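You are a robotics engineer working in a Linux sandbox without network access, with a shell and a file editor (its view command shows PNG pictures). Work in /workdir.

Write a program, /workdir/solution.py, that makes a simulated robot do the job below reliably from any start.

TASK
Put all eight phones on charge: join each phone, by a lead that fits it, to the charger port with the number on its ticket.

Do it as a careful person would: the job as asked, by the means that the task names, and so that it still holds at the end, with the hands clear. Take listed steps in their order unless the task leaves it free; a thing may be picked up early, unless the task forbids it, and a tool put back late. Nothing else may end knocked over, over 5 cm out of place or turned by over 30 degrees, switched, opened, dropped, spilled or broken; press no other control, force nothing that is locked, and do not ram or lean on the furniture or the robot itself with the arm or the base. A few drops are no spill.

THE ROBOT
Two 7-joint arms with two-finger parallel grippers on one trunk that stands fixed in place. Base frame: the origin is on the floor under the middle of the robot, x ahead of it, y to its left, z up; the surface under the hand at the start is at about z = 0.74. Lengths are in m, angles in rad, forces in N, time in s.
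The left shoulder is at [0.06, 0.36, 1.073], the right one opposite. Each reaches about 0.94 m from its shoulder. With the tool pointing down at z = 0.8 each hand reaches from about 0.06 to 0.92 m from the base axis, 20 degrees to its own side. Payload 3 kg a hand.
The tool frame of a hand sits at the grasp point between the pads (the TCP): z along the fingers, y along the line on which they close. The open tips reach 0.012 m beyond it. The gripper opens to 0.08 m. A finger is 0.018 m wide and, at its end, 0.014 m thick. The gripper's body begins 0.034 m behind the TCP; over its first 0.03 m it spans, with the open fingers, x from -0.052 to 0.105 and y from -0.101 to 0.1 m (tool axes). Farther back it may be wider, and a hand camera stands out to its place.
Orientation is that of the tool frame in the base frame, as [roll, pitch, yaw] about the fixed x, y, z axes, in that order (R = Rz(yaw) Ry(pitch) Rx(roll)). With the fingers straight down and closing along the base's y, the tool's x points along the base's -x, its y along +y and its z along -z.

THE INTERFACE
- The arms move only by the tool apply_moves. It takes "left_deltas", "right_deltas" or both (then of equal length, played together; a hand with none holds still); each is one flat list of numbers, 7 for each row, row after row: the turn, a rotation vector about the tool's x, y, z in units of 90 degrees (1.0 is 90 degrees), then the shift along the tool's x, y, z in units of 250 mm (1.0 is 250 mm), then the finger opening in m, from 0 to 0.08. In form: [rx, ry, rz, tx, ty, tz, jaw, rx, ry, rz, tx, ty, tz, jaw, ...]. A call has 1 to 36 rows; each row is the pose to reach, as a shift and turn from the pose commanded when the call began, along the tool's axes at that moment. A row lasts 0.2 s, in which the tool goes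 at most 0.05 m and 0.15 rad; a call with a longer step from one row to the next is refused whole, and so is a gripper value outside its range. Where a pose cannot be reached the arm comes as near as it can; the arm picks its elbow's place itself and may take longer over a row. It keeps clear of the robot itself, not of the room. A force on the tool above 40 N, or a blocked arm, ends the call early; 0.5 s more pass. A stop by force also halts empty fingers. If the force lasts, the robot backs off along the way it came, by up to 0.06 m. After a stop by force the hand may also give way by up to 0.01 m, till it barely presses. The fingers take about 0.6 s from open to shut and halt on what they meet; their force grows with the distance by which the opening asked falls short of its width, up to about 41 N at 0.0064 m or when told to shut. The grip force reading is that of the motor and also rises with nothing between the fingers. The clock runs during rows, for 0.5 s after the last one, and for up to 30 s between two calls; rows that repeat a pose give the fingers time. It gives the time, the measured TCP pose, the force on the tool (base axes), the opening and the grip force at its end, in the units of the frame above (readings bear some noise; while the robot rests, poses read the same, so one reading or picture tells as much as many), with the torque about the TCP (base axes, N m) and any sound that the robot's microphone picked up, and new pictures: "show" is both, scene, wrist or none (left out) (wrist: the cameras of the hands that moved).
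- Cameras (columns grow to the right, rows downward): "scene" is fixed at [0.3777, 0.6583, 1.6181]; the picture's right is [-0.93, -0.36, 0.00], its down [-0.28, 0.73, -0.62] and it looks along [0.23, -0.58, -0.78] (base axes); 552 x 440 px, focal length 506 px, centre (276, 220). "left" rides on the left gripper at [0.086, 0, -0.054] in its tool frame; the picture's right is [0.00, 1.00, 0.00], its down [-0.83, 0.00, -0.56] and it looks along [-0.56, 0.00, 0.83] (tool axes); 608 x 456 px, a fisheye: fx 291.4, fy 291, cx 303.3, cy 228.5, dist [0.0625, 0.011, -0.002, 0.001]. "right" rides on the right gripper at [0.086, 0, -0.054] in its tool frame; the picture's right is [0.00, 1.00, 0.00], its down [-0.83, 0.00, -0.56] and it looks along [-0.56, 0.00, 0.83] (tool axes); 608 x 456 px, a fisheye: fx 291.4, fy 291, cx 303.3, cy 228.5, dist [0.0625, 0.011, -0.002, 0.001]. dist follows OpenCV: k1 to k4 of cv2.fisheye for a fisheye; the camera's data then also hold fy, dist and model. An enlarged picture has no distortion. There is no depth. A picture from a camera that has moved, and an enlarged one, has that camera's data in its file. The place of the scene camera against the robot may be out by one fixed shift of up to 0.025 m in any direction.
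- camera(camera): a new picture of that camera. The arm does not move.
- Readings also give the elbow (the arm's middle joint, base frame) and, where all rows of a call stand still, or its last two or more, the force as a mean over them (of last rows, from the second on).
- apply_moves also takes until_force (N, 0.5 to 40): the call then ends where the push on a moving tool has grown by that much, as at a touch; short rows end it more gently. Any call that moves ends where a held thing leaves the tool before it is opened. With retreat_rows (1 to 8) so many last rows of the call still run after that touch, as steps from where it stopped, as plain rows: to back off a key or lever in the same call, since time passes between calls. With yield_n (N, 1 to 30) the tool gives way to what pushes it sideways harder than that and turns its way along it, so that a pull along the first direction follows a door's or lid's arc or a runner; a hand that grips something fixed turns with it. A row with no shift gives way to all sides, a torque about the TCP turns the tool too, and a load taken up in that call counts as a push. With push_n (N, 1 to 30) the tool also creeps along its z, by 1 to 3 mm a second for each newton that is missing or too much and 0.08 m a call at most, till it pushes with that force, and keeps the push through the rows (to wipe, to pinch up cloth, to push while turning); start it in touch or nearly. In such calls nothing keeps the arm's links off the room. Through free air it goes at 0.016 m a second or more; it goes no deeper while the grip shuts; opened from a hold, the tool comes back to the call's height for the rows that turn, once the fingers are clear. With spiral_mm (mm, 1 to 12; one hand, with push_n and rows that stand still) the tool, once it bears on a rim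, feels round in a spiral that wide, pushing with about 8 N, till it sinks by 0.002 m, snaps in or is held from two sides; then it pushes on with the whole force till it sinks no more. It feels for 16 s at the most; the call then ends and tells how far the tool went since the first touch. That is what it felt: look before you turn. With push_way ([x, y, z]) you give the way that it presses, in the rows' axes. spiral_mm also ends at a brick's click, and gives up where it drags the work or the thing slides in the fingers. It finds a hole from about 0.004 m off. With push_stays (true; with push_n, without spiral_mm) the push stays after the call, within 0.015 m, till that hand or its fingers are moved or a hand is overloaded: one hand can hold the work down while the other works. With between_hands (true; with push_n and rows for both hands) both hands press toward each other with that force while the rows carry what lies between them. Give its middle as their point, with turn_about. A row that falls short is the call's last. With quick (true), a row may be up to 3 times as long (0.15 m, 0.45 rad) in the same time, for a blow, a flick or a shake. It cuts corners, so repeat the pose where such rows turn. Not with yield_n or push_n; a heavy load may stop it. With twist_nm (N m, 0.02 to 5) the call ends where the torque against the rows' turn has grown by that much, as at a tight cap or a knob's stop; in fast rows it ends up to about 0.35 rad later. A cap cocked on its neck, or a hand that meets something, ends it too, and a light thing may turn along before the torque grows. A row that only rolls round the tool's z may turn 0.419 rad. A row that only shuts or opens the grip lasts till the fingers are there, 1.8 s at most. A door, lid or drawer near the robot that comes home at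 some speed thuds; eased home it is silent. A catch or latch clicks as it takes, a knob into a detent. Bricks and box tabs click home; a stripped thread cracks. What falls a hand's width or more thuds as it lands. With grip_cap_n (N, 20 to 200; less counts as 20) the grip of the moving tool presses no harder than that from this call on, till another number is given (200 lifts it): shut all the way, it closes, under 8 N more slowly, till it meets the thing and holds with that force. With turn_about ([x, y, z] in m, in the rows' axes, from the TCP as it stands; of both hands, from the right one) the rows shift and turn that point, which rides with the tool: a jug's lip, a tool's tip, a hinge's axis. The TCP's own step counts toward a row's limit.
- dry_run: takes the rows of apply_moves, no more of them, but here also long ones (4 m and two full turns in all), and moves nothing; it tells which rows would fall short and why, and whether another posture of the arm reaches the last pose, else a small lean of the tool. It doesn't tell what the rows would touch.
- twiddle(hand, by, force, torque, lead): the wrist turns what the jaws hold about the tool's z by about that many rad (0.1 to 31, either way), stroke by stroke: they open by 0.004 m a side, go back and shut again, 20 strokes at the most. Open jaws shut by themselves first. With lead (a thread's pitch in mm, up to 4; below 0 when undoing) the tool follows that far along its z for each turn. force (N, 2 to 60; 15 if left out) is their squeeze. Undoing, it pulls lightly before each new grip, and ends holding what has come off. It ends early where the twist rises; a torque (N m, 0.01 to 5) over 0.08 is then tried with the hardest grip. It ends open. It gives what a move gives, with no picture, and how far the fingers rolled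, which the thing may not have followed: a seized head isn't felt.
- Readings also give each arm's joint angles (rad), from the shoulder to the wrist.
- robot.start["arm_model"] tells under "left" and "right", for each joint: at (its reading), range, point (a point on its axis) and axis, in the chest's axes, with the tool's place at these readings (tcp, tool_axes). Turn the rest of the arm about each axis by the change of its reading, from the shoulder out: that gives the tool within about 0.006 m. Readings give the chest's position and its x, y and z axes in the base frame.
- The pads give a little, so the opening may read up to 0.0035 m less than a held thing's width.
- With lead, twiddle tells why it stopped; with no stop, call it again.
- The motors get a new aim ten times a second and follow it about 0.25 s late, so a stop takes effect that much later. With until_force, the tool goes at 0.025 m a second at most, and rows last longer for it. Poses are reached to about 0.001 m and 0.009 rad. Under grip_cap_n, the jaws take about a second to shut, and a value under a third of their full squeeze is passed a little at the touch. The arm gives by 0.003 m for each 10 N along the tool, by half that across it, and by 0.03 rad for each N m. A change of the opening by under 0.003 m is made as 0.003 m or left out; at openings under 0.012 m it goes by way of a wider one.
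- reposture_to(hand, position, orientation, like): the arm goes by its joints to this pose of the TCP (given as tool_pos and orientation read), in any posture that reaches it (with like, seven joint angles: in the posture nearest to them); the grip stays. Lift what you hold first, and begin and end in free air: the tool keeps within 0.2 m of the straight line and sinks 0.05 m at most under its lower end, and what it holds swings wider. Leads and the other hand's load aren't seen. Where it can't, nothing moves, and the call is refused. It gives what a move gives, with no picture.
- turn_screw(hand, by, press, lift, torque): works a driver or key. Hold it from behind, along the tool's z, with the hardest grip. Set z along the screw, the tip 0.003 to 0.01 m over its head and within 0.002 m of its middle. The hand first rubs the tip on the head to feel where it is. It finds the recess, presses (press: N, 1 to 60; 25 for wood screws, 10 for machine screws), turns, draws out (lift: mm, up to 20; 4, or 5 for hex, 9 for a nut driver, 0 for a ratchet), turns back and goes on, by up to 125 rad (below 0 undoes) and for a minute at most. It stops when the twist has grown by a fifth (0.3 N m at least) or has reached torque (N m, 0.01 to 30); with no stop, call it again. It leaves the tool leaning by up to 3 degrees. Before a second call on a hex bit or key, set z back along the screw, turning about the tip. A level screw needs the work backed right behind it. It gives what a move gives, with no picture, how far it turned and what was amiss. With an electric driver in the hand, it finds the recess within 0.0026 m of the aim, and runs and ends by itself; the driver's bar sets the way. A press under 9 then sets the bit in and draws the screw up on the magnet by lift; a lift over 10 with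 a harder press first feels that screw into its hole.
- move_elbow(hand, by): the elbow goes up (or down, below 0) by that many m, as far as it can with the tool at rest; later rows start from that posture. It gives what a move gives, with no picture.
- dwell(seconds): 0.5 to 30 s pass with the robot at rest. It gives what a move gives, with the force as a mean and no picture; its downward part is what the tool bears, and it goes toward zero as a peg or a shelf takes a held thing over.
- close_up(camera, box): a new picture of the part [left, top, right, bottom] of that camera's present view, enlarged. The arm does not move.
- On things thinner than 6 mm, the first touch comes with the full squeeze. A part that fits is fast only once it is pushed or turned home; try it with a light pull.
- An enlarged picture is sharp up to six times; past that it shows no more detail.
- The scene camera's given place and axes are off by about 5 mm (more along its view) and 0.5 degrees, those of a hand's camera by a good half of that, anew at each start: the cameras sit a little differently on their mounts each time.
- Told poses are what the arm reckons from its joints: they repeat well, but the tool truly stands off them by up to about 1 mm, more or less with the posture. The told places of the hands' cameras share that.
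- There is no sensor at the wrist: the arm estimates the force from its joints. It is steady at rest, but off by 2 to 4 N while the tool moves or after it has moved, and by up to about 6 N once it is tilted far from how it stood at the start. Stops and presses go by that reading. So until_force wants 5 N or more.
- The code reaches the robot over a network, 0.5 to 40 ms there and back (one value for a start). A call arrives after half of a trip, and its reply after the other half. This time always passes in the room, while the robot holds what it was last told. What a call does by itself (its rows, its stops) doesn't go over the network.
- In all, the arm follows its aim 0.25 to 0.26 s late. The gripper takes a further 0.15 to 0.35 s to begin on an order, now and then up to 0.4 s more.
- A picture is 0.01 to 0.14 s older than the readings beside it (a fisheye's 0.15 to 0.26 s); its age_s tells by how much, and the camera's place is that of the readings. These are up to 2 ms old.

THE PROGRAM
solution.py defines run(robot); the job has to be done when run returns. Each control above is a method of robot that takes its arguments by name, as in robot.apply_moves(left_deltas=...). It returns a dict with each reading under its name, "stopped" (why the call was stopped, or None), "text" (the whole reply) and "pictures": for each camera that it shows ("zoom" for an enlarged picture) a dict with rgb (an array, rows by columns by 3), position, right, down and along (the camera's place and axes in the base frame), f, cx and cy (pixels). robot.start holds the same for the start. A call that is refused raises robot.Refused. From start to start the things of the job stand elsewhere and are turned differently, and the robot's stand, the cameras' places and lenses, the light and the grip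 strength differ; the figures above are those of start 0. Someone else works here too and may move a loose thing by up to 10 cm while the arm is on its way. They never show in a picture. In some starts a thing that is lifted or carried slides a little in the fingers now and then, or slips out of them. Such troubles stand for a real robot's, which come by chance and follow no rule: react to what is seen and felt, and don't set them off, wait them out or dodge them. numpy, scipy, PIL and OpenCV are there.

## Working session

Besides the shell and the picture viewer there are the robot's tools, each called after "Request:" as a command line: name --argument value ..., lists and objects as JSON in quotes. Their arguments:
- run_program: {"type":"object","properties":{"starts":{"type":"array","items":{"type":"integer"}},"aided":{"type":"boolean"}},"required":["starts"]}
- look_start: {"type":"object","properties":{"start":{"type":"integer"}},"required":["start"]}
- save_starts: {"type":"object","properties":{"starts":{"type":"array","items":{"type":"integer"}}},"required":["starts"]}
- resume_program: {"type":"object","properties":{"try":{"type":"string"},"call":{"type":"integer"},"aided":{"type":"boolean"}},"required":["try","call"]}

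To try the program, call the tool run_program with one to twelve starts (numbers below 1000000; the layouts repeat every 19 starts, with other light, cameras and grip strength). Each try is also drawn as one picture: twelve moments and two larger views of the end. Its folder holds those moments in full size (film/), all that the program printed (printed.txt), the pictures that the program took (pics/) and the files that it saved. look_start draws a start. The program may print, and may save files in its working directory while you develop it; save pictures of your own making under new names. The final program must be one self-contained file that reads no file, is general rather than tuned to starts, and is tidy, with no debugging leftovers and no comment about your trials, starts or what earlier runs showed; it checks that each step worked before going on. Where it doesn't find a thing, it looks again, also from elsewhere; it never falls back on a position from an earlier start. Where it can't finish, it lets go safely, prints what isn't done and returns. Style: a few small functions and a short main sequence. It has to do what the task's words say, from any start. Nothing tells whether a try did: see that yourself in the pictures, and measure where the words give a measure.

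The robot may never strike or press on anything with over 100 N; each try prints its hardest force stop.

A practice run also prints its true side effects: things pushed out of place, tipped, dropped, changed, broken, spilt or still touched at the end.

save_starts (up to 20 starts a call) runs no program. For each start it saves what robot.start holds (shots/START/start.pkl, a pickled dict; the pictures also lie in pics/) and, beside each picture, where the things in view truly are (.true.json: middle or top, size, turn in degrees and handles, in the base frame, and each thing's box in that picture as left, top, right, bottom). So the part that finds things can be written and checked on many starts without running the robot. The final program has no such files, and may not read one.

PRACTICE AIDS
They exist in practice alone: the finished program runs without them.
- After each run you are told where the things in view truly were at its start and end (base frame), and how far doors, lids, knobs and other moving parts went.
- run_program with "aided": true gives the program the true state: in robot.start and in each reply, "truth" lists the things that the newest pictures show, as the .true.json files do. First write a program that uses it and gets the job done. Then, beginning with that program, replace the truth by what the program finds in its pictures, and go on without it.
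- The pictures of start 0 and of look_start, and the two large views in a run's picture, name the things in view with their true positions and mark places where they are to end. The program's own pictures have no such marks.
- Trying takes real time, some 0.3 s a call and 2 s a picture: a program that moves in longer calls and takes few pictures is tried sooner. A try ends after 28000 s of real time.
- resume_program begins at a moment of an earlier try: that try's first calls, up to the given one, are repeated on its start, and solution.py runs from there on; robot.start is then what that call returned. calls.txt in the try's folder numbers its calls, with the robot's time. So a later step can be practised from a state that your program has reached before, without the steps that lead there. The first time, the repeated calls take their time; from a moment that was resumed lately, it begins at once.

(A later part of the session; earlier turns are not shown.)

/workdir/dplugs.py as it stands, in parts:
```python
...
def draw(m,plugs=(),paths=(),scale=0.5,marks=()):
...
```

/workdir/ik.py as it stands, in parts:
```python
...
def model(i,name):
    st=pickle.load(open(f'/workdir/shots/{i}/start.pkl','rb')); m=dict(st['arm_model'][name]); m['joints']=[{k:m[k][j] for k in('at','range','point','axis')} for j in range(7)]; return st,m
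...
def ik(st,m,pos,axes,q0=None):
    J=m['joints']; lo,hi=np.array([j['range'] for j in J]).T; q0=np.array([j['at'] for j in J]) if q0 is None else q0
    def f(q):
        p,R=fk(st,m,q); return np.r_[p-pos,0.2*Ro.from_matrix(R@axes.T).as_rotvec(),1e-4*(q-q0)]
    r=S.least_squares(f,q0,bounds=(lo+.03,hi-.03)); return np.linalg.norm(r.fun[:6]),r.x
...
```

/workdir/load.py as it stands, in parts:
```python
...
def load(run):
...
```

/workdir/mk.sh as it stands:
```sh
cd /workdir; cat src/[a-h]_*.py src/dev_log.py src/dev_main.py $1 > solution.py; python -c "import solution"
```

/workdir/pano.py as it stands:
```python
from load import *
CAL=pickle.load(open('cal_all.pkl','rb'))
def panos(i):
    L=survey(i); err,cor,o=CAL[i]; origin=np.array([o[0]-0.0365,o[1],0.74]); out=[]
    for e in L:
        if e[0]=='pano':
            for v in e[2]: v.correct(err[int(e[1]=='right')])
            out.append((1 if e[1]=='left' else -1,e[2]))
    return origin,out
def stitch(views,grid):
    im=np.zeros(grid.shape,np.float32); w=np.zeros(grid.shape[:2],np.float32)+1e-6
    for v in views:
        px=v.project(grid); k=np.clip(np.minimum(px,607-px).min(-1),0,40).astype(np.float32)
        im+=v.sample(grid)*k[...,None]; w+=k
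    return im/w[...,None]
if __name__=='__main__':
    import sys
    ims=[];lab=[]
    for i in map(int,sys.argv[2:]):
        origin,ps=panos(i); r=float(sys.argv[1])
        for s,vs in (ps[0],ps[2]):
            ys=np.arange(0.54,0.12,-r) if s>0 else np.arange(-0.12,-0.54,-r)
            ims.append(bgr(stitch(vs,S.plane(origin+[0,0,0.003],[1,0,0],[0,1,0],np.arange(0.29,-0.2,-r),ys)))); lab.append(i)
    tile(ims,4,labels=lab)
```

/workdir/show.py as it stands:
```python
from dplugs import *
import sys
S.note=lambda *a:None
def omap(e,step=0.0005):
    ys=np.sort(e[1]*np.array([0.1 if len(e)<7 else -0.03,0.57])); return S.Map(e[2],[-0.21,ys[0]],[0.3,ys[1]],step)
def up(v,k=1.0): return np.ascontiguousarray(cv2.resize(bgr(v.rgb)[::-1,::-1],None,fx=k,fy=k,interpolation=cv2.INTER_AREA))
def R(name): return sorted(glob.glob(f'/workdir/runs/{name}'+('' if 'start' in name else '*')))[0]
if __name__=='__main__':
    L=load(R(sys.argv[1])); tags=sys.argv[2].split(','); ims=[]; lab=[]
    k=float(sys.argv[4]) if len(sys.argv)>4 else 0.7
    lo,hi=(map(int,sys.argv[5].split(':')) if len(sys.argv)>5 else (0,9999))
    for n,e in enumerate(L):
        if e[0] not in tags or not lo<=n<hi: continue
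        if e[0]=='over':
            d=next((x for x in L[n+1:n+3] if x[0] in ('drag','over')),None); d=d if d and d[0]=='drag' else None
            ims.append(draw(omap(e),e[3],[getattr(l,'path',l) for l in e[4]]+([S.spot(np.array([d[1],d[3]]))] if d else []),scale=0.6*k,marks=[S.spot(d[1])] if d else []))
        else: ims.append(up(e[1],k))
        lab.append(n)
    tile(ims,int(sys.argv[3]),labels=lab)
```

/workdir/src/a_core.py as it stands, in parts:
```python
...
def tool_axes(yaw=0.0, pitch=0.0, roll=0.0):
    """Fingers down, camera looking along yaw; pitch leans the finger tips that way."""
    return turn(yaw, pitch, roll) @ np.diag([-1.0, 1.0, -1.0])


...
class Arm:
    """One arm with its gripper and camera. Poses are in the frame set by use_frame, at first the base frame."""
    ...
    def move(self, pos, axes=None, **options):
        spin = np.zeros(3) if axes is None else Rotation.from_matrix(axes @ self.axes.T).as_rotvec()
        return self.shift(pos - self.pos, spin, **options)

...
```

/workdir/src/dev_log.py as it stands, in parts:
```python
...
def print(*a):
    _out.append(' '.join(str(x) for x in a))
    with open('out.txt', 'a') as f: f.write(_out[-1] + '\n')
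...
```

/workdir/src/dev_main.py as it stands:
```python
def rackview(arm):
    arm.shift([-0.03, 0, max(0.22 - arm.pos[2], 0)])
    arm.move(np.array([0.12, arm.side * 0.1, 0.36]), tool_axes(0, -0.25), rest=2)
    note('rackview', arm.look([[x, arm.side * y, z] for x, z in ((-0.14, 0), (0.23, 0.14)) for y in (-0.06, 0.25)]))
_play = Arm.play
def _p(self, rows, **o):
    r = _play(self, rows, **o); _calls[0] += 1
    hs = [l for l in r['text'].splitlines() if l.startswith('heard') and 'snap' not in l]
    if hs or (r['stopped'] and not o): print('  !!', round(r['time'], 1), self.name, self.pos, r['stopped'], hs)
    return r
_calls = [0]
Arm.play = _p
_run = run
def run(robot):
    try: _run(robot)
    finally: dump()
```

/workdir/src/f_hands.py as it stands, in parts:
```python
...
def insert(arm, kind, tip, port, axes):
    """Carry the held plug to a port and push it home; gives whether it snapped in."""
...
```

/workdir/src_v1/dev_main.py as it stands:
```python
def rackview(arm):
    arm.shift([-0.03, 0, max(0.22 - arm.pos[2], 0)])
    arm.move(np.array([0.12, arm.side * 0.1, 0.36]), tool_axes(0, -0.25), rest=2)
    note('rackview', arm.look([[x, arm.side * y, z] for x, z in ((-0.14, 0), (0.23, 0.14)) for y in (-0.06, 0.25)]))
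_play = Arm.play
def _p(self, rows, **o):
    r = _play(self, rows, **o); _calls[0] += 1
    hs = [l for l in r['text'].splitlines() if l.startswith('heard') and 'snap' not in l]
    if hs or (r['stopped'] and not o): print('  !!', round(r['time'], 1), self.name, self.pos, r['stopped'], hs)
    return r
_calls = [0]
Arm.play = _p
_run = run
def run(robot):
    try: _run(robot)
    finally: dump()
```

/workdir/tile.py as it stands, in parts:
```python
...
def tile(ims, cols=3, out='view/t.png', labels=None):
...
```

View /workdir/start0/pics/000_scene.png

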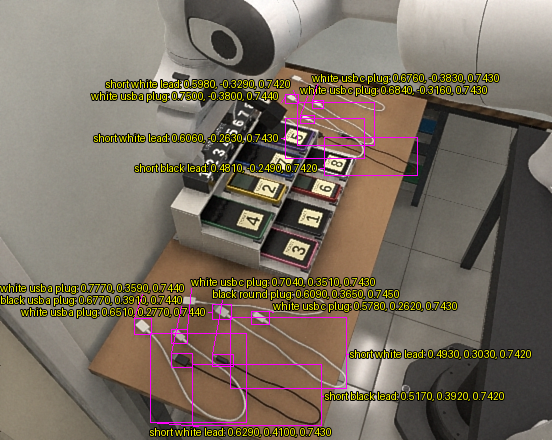

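```bash
cd /workdir && cat dfit.py dpair.py; ls runs; cat runs/017_start0/out.txt
```

```text
from dpair import *
from itertools import product
from scipy.optimize import minimize
from scipy import ndimage
import time
BODY,RELIEF=0.012,0.009
P=dict(c=0.0009,k=6.,sig=1.0,reg=0.5,L=0.012,dw=0,dh=0,dt=0,rel=0.009,s0=0.006,s1=0.0048)
def ring(x,w,h,cut):
    return [(x,a*(w/2-u),b*(h/2-v)) for a,b in product((-1,1),(-1,1)) for u,v in ((0,cut),(cut,0))]
def shape(k,P=P):
    c,L=P['c'],P['L']; w,h=max(k.width,k.height)+P['dw'],min(k.width,k.height)+P['dh']; tw,th=max(k.tip_width,k.tip_height),min(k.tip_width,k.tip_height)
    tc=0.29*th if k.name=='round' else 0.0003
    return [(k.shade,np.array(ring(-L-P['rel'],P['s1'],P['s1'],.29*P['s1'])+ring(-L,P['s0'],P['s0'],.29*P['s0']))),
            (2,np.array(ring(L,tw,th,tc)+ring(L+k.tip+P['dt'],tw,th,tc))),
            (k.shade,np.array(ring(-L,w-2*c,h-2*c,0)+ring(c-L,w,h,c)+ring(L-c,w,h,c)+ring(L,w-2*c,h-2*c,0)))]
class Q:
    def __init__(s,kind,x,sh): s.kind=kind; s.pos=np.array(x[:3]); s.axes=S.turn(*x[3:]); s.sh=sh
    def parts(s): return [(a,s.pos+p@s.axes.T) for a,p in s.sh]
def sharpen(m,P=P):
    sm=m.rgb+8; tint=np.log(sm[...,2]/sm[...,0]); li=np.log(sm[...,1])
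    sig=[tint+0.7*li,tint-0.7*li,tint]
    if not hasattr(m,'odds0'): m.odds0=m.odds
    m.odds=np.float32(P['reg']*m.odds0-P['k']*np.array([ndimage.gaussian_laplace(a,P['sig']) for a in sig]))
    return m
unit=np.array([.001,.001,.001,.06,.08,.25])
def opt(ms,kind,x,sh,scale=1,tol=0.03):
    f=lambda d:-sum(m.fit(Q(kind,x+d*unit,sh)) for m in ms)
    r=minimize(f,np.zeros(6),method='Nelder-Mead',options={'initial_simplex':np.vstack([np.zeros(6),scale*np.eye(6)])-scale/7,'xatol':tol,'fatol':9,'maxfev':700})
    return x+r.x*unit,-r.fun
def fit6(ms,plug,P=P):
    k=next(q for q in S.KINDS if (q.name,q.shade)==(plug.kind.name,plug.kind.shade)); sh=shape(k,P); out=[]
    for roll in ((0,.8) if k.name=='round' else (0,.8,-.8,1.57)):
        x=np.array([*plug.pos[:2],k.height/2+0.002,plug.heading,0,roll])
        x,s=opt(ms,k,x,sh,2,0.15); out.append((s,x))
    s,x=max(out,key=lambda o:o[0]); x,s=opt(ms,k,x,sh,0.7); x,s=opt(ms,k,x,sh,0.4)
    return k,x,s,sh,[round(o[0],1) for o in out]
def over(m,q,z=2):
    im=cv2.resize(bgr(m.rgb),None,fx=z,fy=z,interpolation=cv2.INTER_CUBIC)
    for a,p in q.parts():
        c=cv2.convexHull(np.int32(((m.cells(p)+0.5)*z-0.5)[:,::-1]*16)); cv2.polylines(im,[c],True,(0,0,255) if a<2 else (255,0,0),1,cv2.LINE_AA,4)
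    c=np.int32(m.cells(q.pos)*z); h=100*z*2//2; im=cv2.copyMakeBorder(im,h,h,h,h,0)
    return im[c[0]:c[0]+2*h,c[1]:c[1]+2*h]
def job(a):
    name,e=a; t=time.time(); ms=[sharpen(m) for m in maps(e,0.045)]; k,x,s,sh,o=fit6(ms,e[3]); q=Q(k,x,sh)
    low=min(p[:,2].min() for _,p in q.parts())
    print(name,k.name,'d',(x[:2]-e[3].pos[:2])*1e3,'z %.1f low %.1f'%(x[2]*1e3,low*1e3),'ang',np.degrees([S.wrap(x[3]-e[3].heading),x[4],x[5]]).round(1),round(s,1),o,round(time.time()-t,1))
    return [cv2.resize(over(m,q),None,fx=.68,fy=.68,interpolation=cv2.INTER_AREA) for m in ms]
if __name__=='__main__':
    from multiprocessing import Pool
    cv2.setNumThreads(1)
    D=list(pairs(sys.argv[1:] or [f'017_start{s}' for s in range(8)]))
    def j(i): return job(D[i])
    with Pool(4) as p: ims=p.map(j,range(len(D)),1)
    tile([i for a in ims for i in a],8,labels=[n for n,_ in D for _ in (0,1)])
from show import *
def pairs(runs):
    for r in runs:
        L=load(R(r))
        for n,e in enumerate(L):
            if e[0]=='pair': yield f'{r[-2:]}:{n}',e
def maps(e,h=0.04): return [S.Map([v],e[3].pos[:2]-h,e[3].pos[:2]+h,0.00025) for v in e[1:3]]
if __name__=='__main__':
    ims=[]
    for k,(name,e) in enumerate(pairs([f'017_start{s}' for s in range(8)])):
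        if k not in (1,3,6,8,10,14): continue
        for m in maps(e,0.032):
            g=lambda a:cv2.cvtColor(np.uint8(np.clip(a,0,1)*255),cv2.COLOR_GRAY2BGR)
            ims+=[bgr(m.rgb),g(m.covered),g(m.light/3),np.uint8((m.odds.transpose(1,2,0)+1)*127.5)]
    tile(ims,8)
002_start0
003_start0
004_start0
005_start0
006_start1
006_start11
007_start0
007_start2
007_start3
007_start4
007_start5
007_start6
007_start7
007_start8
007_start9
008_start10
008_start12
008_start13
008_start14
008_start15
008_start16
008_start17
008_start18
009_start0
010_start0
011_start0
012_start14
012_start2
013_start0
014_start0
015_start19
015_start20
015_start21
015_start22
016_start19
017_start0
017_start1
017_start2
017_start3
017_start4
017_start5
017_start6
017_start7
018_start2
phone 5 C [ 0.1    -0.1319  0.0792] [0.54, 0.14]
phone 8 C [ 0.     -0.1324  0.0295] [1.03, 0.32]
phone 6 round [ 0.     -0.0446  0.0317] [0.11, 0.55]
phone 7 C [ 0.1    -0.0442  0.0788] [0.49, 0.02]
#4 leads [('AC', 6), ('AC', 4), ('AC', 3), ('Ar', 17)] 8
choices [3.0, 0.0, 1.0, 8.4]
close A False [-0.0003  0.0008  0.    ] 0.007 6.1 6.0 [0.003, 0.003]
down [0.0005 0.0002 0.    ] [0.8996 0.401  2.2   ] False
width 0.0151
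#7 port [ 0.      0.0002 -0.0003] 0.41 [-0.0096 -0.0006 -0.0005] [-0.6975 -2.2008  2.4   ] 0.0151
push True [ 0.0082 -0.0001  0.0004] [-3.4974 -2.3039  1.8   ] ['heard: snap']
== in 5 0 88
#9 leads [('AC', -2), ('AC', -3), ('A*C', 25), ('Ar', 10)] 7
choices [9.0, 7.0, -9.0, 10.7]
second Kind(name='C', shade=0, width=0.012, height=0.007, tip=0.0066, tip_width=0.0083, tip_height=0.0025) [ 0.138  -0.3717  0.0035] -1.3412070576087585 False
phone 4 C [0.1    0.1322 0.0786] [0.46, 0.13]
phone 3 C [0.     0.1319 0.0289] [0.88, 0.23]
phone 1 C [0.     0.0438 0.0288] [0.7, 0.17]
phone 2 round [0.1    0.0439 0.0807] [0.0, 0.24]
#16 leads [('AC', 6), ('AC', 4), ('AC', 4), ('Ar', 7)] 8
choices [0.0, 0.0, 0.0, 5.1]
close A False [-0.0001  0.0004  0.    ] -0.001 6.5 6.3 [0.0012, 0.003]
down [0.0006 0.0003 0.003 ] [0.7999 0.1009 2.2   ] True
width 0.0148
#19 port [ 0.      0.0003 -0.0008] 0.27 [-0.0094  0.0003 -0.0006] [-0.3998 -0.2004 -0.3   ] 0.0148
push True [ 0.0087 -0.0009 -0.0003] [-3.9999 -0.1045  0.    ] ['heard: snap']
== in 4 0 154
#21 leads [('AC', 0), ('AC', -4), ('A*C', 26), ('Ar', -2)] 7
choices [6.0, 0.0, -9.0, 4.4]
second Kind(name='C', shade=0, width=0.012, height=0.007, tip=0.0066, tip_width=0.0083, tip_height=0.0025) [0.0698 0.2748 0.0035] 0.7791118961015919 False
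```

```bash
cd /workdir && cat > /tmp/ov.py <<'E'
import sys; sys.path.insert(0,'/workdir')
from show import *
ims=[];lab=[]
for s in range(4):
    L=load(R(f'017_start{s}'))
    for side in (1,-1):
        ov=[(n,e) for n,e in enumerate(L) if e[0]=='over' and e[1]==side]
        for n,e in (ov[0],ov[-1]):
            ims.append(draw(omap(e),e[3],[],scale=0.36)); lab.append(f'{s}:{n}')
tile(ims,4,labels=lab)
E
python /tmp/ov.py
```

```text
(no output)
```

View /workdir/view/t.png

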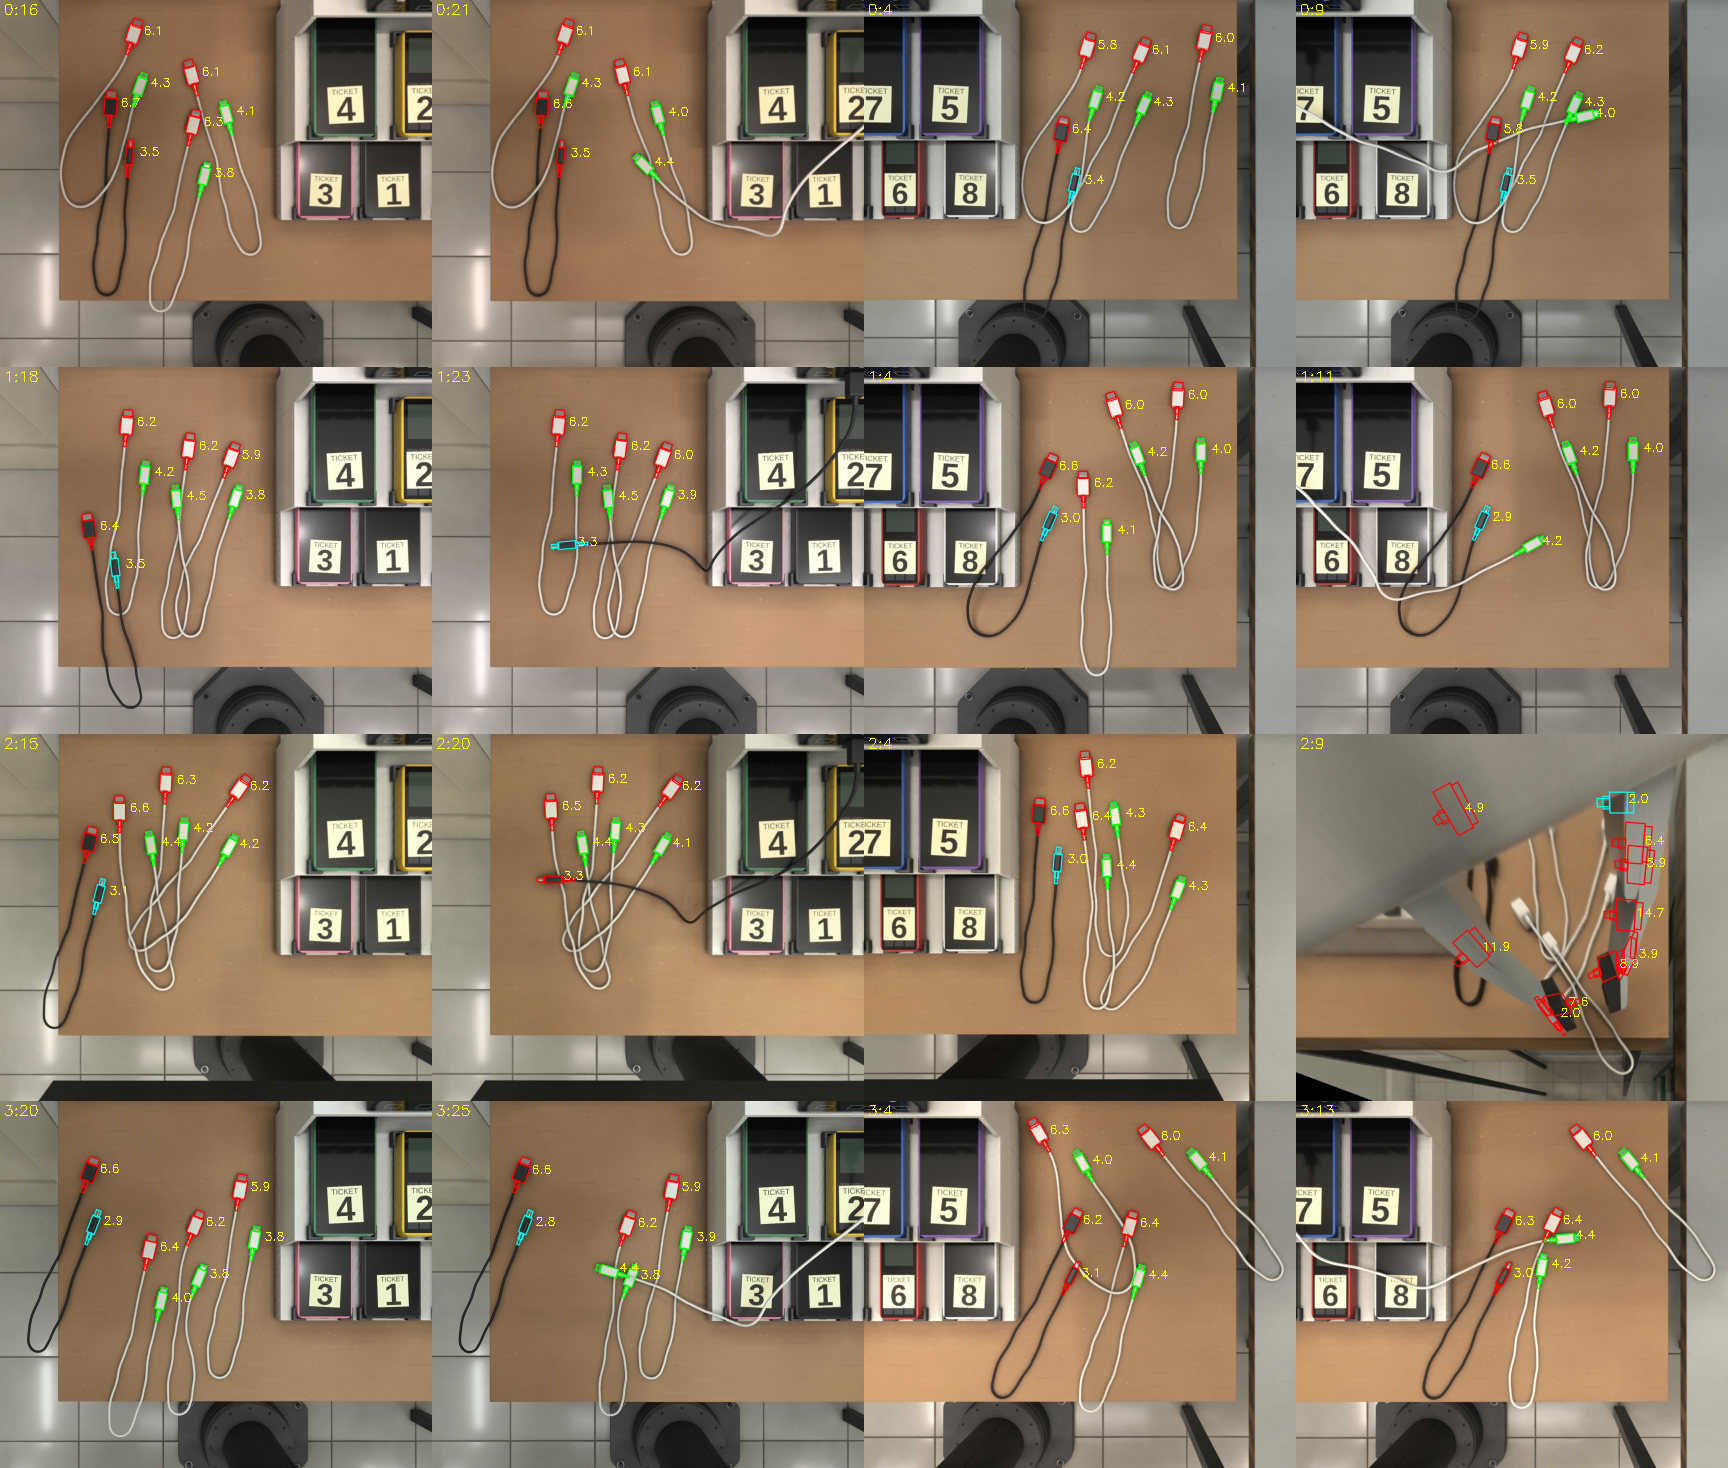

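```bash
cd /workdir && cat > /tmp/yaw.py <<'E'
import sys; sys.path.insert(0,'/workdir')
from ik import *
for name in ('left','right'):
    st,m=model(0,name); print(name,np.round([j['range'] for j in m['joints']],2).tolist(), np.round(m['at'],2))
    for x,y in ((0.33,0.1),(0.33,0.5),(0.5,0.1),(0.5,0.36),(0.5,0.55),(0.75,0.2),(0.75,0.55)):
        s=1 if name=='left' else -1
        out=[]
        for yaw in (-0.5,0,0.5):
            e,q=ik(st,m,np.array([x,s*y,0.753]),S.tool_axes(yaw)); out.append(q[6])
        print((x,s*y),'az',round(np.arctan2(s*y-s*.36,x-.06),2),np.round(out,2),np.round(q,2))
E
python /tmp/yaw.py; grep -h "joint" runs/018_start2/out.txt | head
```

```text
left [[-2.86, 2.86], [-1.73, 1.73], [-2.86, 2.86], [0.1, 3.04], [-2.86, 2.86], [-0.58, 3.12], [-3.65, 2.08]] [ 0.19  0.23  0.09  1.65 -0.02  1.26  0.28]
(0.33, 0.1) az -0.77 [0.42 0.7  1.01] [ 0.9   0.36 -0.05  2.73  0.34  0.05  1.01]
(0.33, 0.5) az 0.48 [-0.44 -0.15  0.15] [-0.47  0.3  -0.06  2.94 -0.17 -0.1   0.15]
(0.5, 0.1) az -0.53 [0.22 0.58 0.95] [ 0.61  0.54 -0.06  2.31  0.11  0.3   0.95]
(0.5, 0.36) az 0.0 [-0.27  0.08  0.4 ] [ 0.08  0.43 -0.05  2.54  0.14  0.17  0.4 ]
(0.5, 0.55) az 0.41 [-0.7  -0.34  0.01] [-0.33  0.49 -0.06  2.42  0.11  0.24  0.01]
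(0.75, 0.2) az -0.23 [-0.18  0.26  0.7 ] [ 0.26  0.94 -0.04  1.47  0.05  0.73  0.7 ]
(0.75, 0.55) az 0.27 [-0.7  -0.25  0.19] [-0.22  0.96 -0.06  1.43  0.07  0.75  0.19]
right [[-2.86, 2.86], [-1.73, 1.73], [-2.86, 2.86], [0.1, 3.04], [-2.86, 2.86], [-0.58, 3.12], [-3.65, 2.08]] [ 0.06 -0.36 -0.01  2.2  -0.    1.3   0.04]
(0.33, -0.1) az 0.77 [0.97 0.63 0.32] [ 0.74  0.36  0.01  2.74 -0.06  0.04  0.32]
(0.33, -0.5) az -0.48 [ 0.05 -0.27 -0.58] [-0.46  0.31 -0.15  2.92 -0.53 -0.09 -0.58]
(0.5, -0.1) az 0.53 [0.91 0.53 0.15] [ 0.42  0.54  0.09  2.31 -0.16  0.3   0.15]
(0.5, -0.36) az 0.0 [ 0.35 -0.   -0.35] [-0.12  0.44  0.08  2.54 -0.2   0.17 -0.35]
(0.5, -0.55) az -0.41 [-0.04 -0.4  -0.77] [-0.53  0.49  0.09  2.41 -0.18  0.24 -0.77]
(0.75, -0.2) az 0.23 [ 0.68  0.23 -0.22] [ 0.16  0.94  0.08  1.48 -0.1   0.73 -0.22]
(0.75, -0.55) az -0.27 [ 0.17 -0.28 -0.73] [-0.32  0.96  0.06  1.43 -0.07  0.75 -0.73]
left_joint angles: [0.099, -0.599, -0.302, 2.545, -0.185, 1.182, -0.08]
right_joint angles: [-2.749, -0.133, 2.854, 3.032, 2.058, 0.037, -2.339]
right hand out of reach, approached as far as the arm can: row 1 (row 1: joint 3, 4 at its end (1 is at the shoulder); short by 0.038 m and 0.052 rad)
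right joints allow a turn about the tool's z of: [0.175, 0.0]
dict_keys(['stopped', 'text', 'right hand would fall short', 'pictures']) right hand would fall short: row 1, 2 (row 1: joint 3, 4 at its end (1 is at the shoulder); short by 0.099 m and 0.0 rad; another posture of the arm reaches the last pose)
left_joint angles: [0.099, -0.599, -0.302, 2.545, -0.185, 1.182, -0.08]
right_joint angles: [-0.257, -0.347, 0.248, 2.513, 0.101, 0.967, -0.08]
  right hand would fall short: row 11, 12, 13 (row 11: joint 4, 6 at its end (1 is at the shoulder); short by 0.021 m and 0.0 rad; no clear posture reaches the la
  right hand would fall short: row 10, 11, 12, 13 (row 10: joint 4 at its end (1 is at the shoulder); short by 0.015 m and 0.0 rad; another posture of the arm rea
  right hand would fall short: row 8, 9, 10, 11, 12, 13 (row 8: joint 4 at its end (1 is at the shoulder); short by 0.004 m and 0.0 rad; no clear posture reaches 
```

```bash
cd /workdir && cat > src/x_exp9.py <<'E'

def dry(arm, *poses):
    rows = [[*(arm.axes.T @ np.array([0, 0, yaw]) / (np.pi / 2)), *(arm.axes.T @ (np.array(p) - arm.pos) / 0.25), 0.03] for p, yaw in poses]
    return arm.robot.dry_run(**{arm.name + '_deltas': np.ravel(rows).tolist()})

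def run(robot):
    import re
    arms = [Arm(robot, 'left'), Arm(robot, 'right')]
    for arm in arms:
        arm.move(np.array([0.5, arm.side * 0.36, 1.0]), tool_axes())
    for arm in arms:
        for x, y in ((0.36, 0.15), (0.36, 0.5), (0.5, 0.1), (0.5, 0.36), (0.5, 0.55), (0.72, 0.2), (0.72, 0.55)):
            out = []
            for sign in (1, -1):
                p = [x, arm.side * y, 0.755]; yaws = np.arange(0, 3.55, 0.1) * sign * arm.side
                t = dry(arm, *[(p, a) for a in yaws])['text']; m = re.search(r'row (\d+)', t)
                out.append(round(float(yaws[int(m.group(1)) - 2] * arm.side), 2) if m else 'all')
            print(arm.name, x, y, 'az*side', round(np.arctan2(y - .36, x - .06), 2), out)
    for arm in arms:
        for yaw in (1.2, 1.8, 2.2, 2.5):
            arm.move(np.array([0.5, arm.side * 0.25, 0.95]), tool_axes(arm.side * yaw)); print(arm.name, yaw, np.round(arm.reply[arm.name + '_joint angles'], 2), arm.reply[arm.name + '_elbow'], Rotation.from_matrix(tool_axes(arm.side * yaw) @ arm.axes.T).magnitude())
        arm.move(np.array([0.5, arm.side * 0.36, 1.0]), tool_axes()); print(np.round(arm.reply[arm.name + '_joint angles'], 2))
E
sh mk.sh src/x_exp9.py
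```

```text
(no output)
```

Request:
run_program --starts '[0]'

```text
start 0: the program ran to its end; ended at 27 s after 40 calls; force stops 0; side effects: none; picture: runs/019_start0/film.png
truly, at the start (base frame, m): short white lead middle [0.493, 0.303, 0.742]; white usb a plug middle [0.651, 0.277, 0.744], turned -104.0 degrees; white usb c plug middle [0.578, 0.262, 0.743], turned -104.0 degrees; short white lead middle [0.606, -0.263, 0.743]; white usb a plug middle [0.757, -0.306, 0.744], turned -107.0 degrees; white usb c plug middle [0.684, -0.316, 0.743], turned -107.0 degrees; short black lead middle [0.517, 0.392, 0.742]; black usb a plug middle [0.677, 0.391, 0.744], turned -95.0 degrees; black round plug middle [0.609, 0.365, 0.745], turned -95.0 degrees; short white lead middle [0.598, -0.329, 0.742]; white usb a plug middle [0.75, -0.38, 0.744], turned -113.0 degrees; white usb c plug middle [0.676, -0.383, 0.743], turned -113.0 degrees; short white lead middle [0.629, 0.41, 0.743]; white usb a plug middle [0.777, 0.359, 0.744], turned -109.0 degrees; white usb c plug middle [0.704, 0.351, 0.743], turned -109.0 degrees; short black lead middle [0.481, -0.249, 0.742]
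truly, at the end (base frame, m): short white lead middle [0.493, 0.303, 0.742]; white usb a plug middle [0.651, 0.277, 0.744], turned -104.0 degrees; white usb c plug middle [0.578, 0.262, 0.743], turned -104.0 degrees; short white lead middle [0.606, -0.263, 0.743]; white usb a plug middle [0.757, -0.306, 0.744], turned -107.0 degrees; white usb c plug middle [0.684, -0.316, 0.743], turned -107.0 degrees; short black lead middle [0.517, 0.392, 0.742]; black usb a plug middle [0.677, 0.391, 0.744], turned -95.0 degrees; black round plug middle [0.609, 0.365, 0.745], turned -95.0 degrees; short white lead middle [0.598, -0.329, 0.742]; white usb a plug middle [0.75, -0.38, 0.744], turned -113.0 degrees; white usb c plug middle [0.676, -0.383, 0.743], turned -113.0 degrees; short white lead middle [0.629, 0.41, 0.743]; white usb a plug middle [0.777, 0.359, 0.744], turned -109.0 degrees; white usb c plug middle [0.704, 0.351, 0.743], turned -109.0 degrees; short black lead middle [0.481, -0.249, 0.742]
```

```bash
cd /workdir && cat runs/019_start0/out.txt
```

```text
left 0.36 0.15 az*side -0.61 [2.5, 'all']
left 0.36 0.5 az*side 0.44 ['all', 'all']
left 0.5 0.1 az*side -0.53 [2.4, 'all']
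left 0.5 0.36 az*side 0.0 [3.0, 'all']
left 0.5 0.55 az*side 0.41 [3.4, 'all']
left 0.72 0.2 az*side -0.24 [2.5, 'all']
left 0.72 0.55 az*side 0.28 [3.0, 'all']
right 0.36 0.15 az*side -0.61 [2.5, 'all']
right 0.36 0.5 az*side 0.44 ['all', 'all']
right 0.5 0.1 az*side -0.53 [2.4, 'all']
right 0.5 0.36 az*side 0.0 [3.0, 'all']
right 0.5 0.55 az*side 0.41 [3.4, 'all']
right 0.72 0.2 az*side -0.24 [2.5, 'all']
right 0.72 0.55 az*side 0.28 [3.0, 'all']
left 1.2 [ 0.05 -0.09  0.2   2.52  0.02  0.71  1.44] [0.1111, 0.3409, 1.395] 0.007941790049661493
left 1.8 [ 0.02 -0.09  0.23  2.53  0.04  0.7   2.01] [0.1099, 0.3409, 1.395] 0.009158562613257655
left 2.2 [-1.07 -0.36  1.34  2.5   0.51  0.79  2.07] [0.0852, 0.238, 1.3749] 0.006724970247497276
left 2.5 [-1.24 -0.81  1.45  2.45  0.96  1.08  2.07] [0.0651, 0.1229, 1.298] 0.005972121656147965
[-0.94 -0.37  0.92  2.51  0.38  0.9  -0.3 ]
right 1.2 [ 0.04 -0.09  0.21  2.52  0.03  0.7   1.43] [0.1108, -0.3411, 1.3951] 0.008013057261642658
right 1.8 [ 0.01 -0.09  0.24  2.52  0.04  0.71  2.02] [0.1099, -0.3398, 1.3949] 0.0024415666602632742
right 2.2 [-1.08 -0.37  1.35  2.5   0.51  0.8   2.07] [0.086, -0.2369, 1.3749] 0.0030547281632465942
right 2.5 [-1.24 -0.8   1.45  2.45  0.95  1.06  2.07] [0.0649, -0.1259, 1.301] 0.007566545023999581
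[-0.93 -0.37  0.92  2.51  0.37  0.91 -0.28]
```

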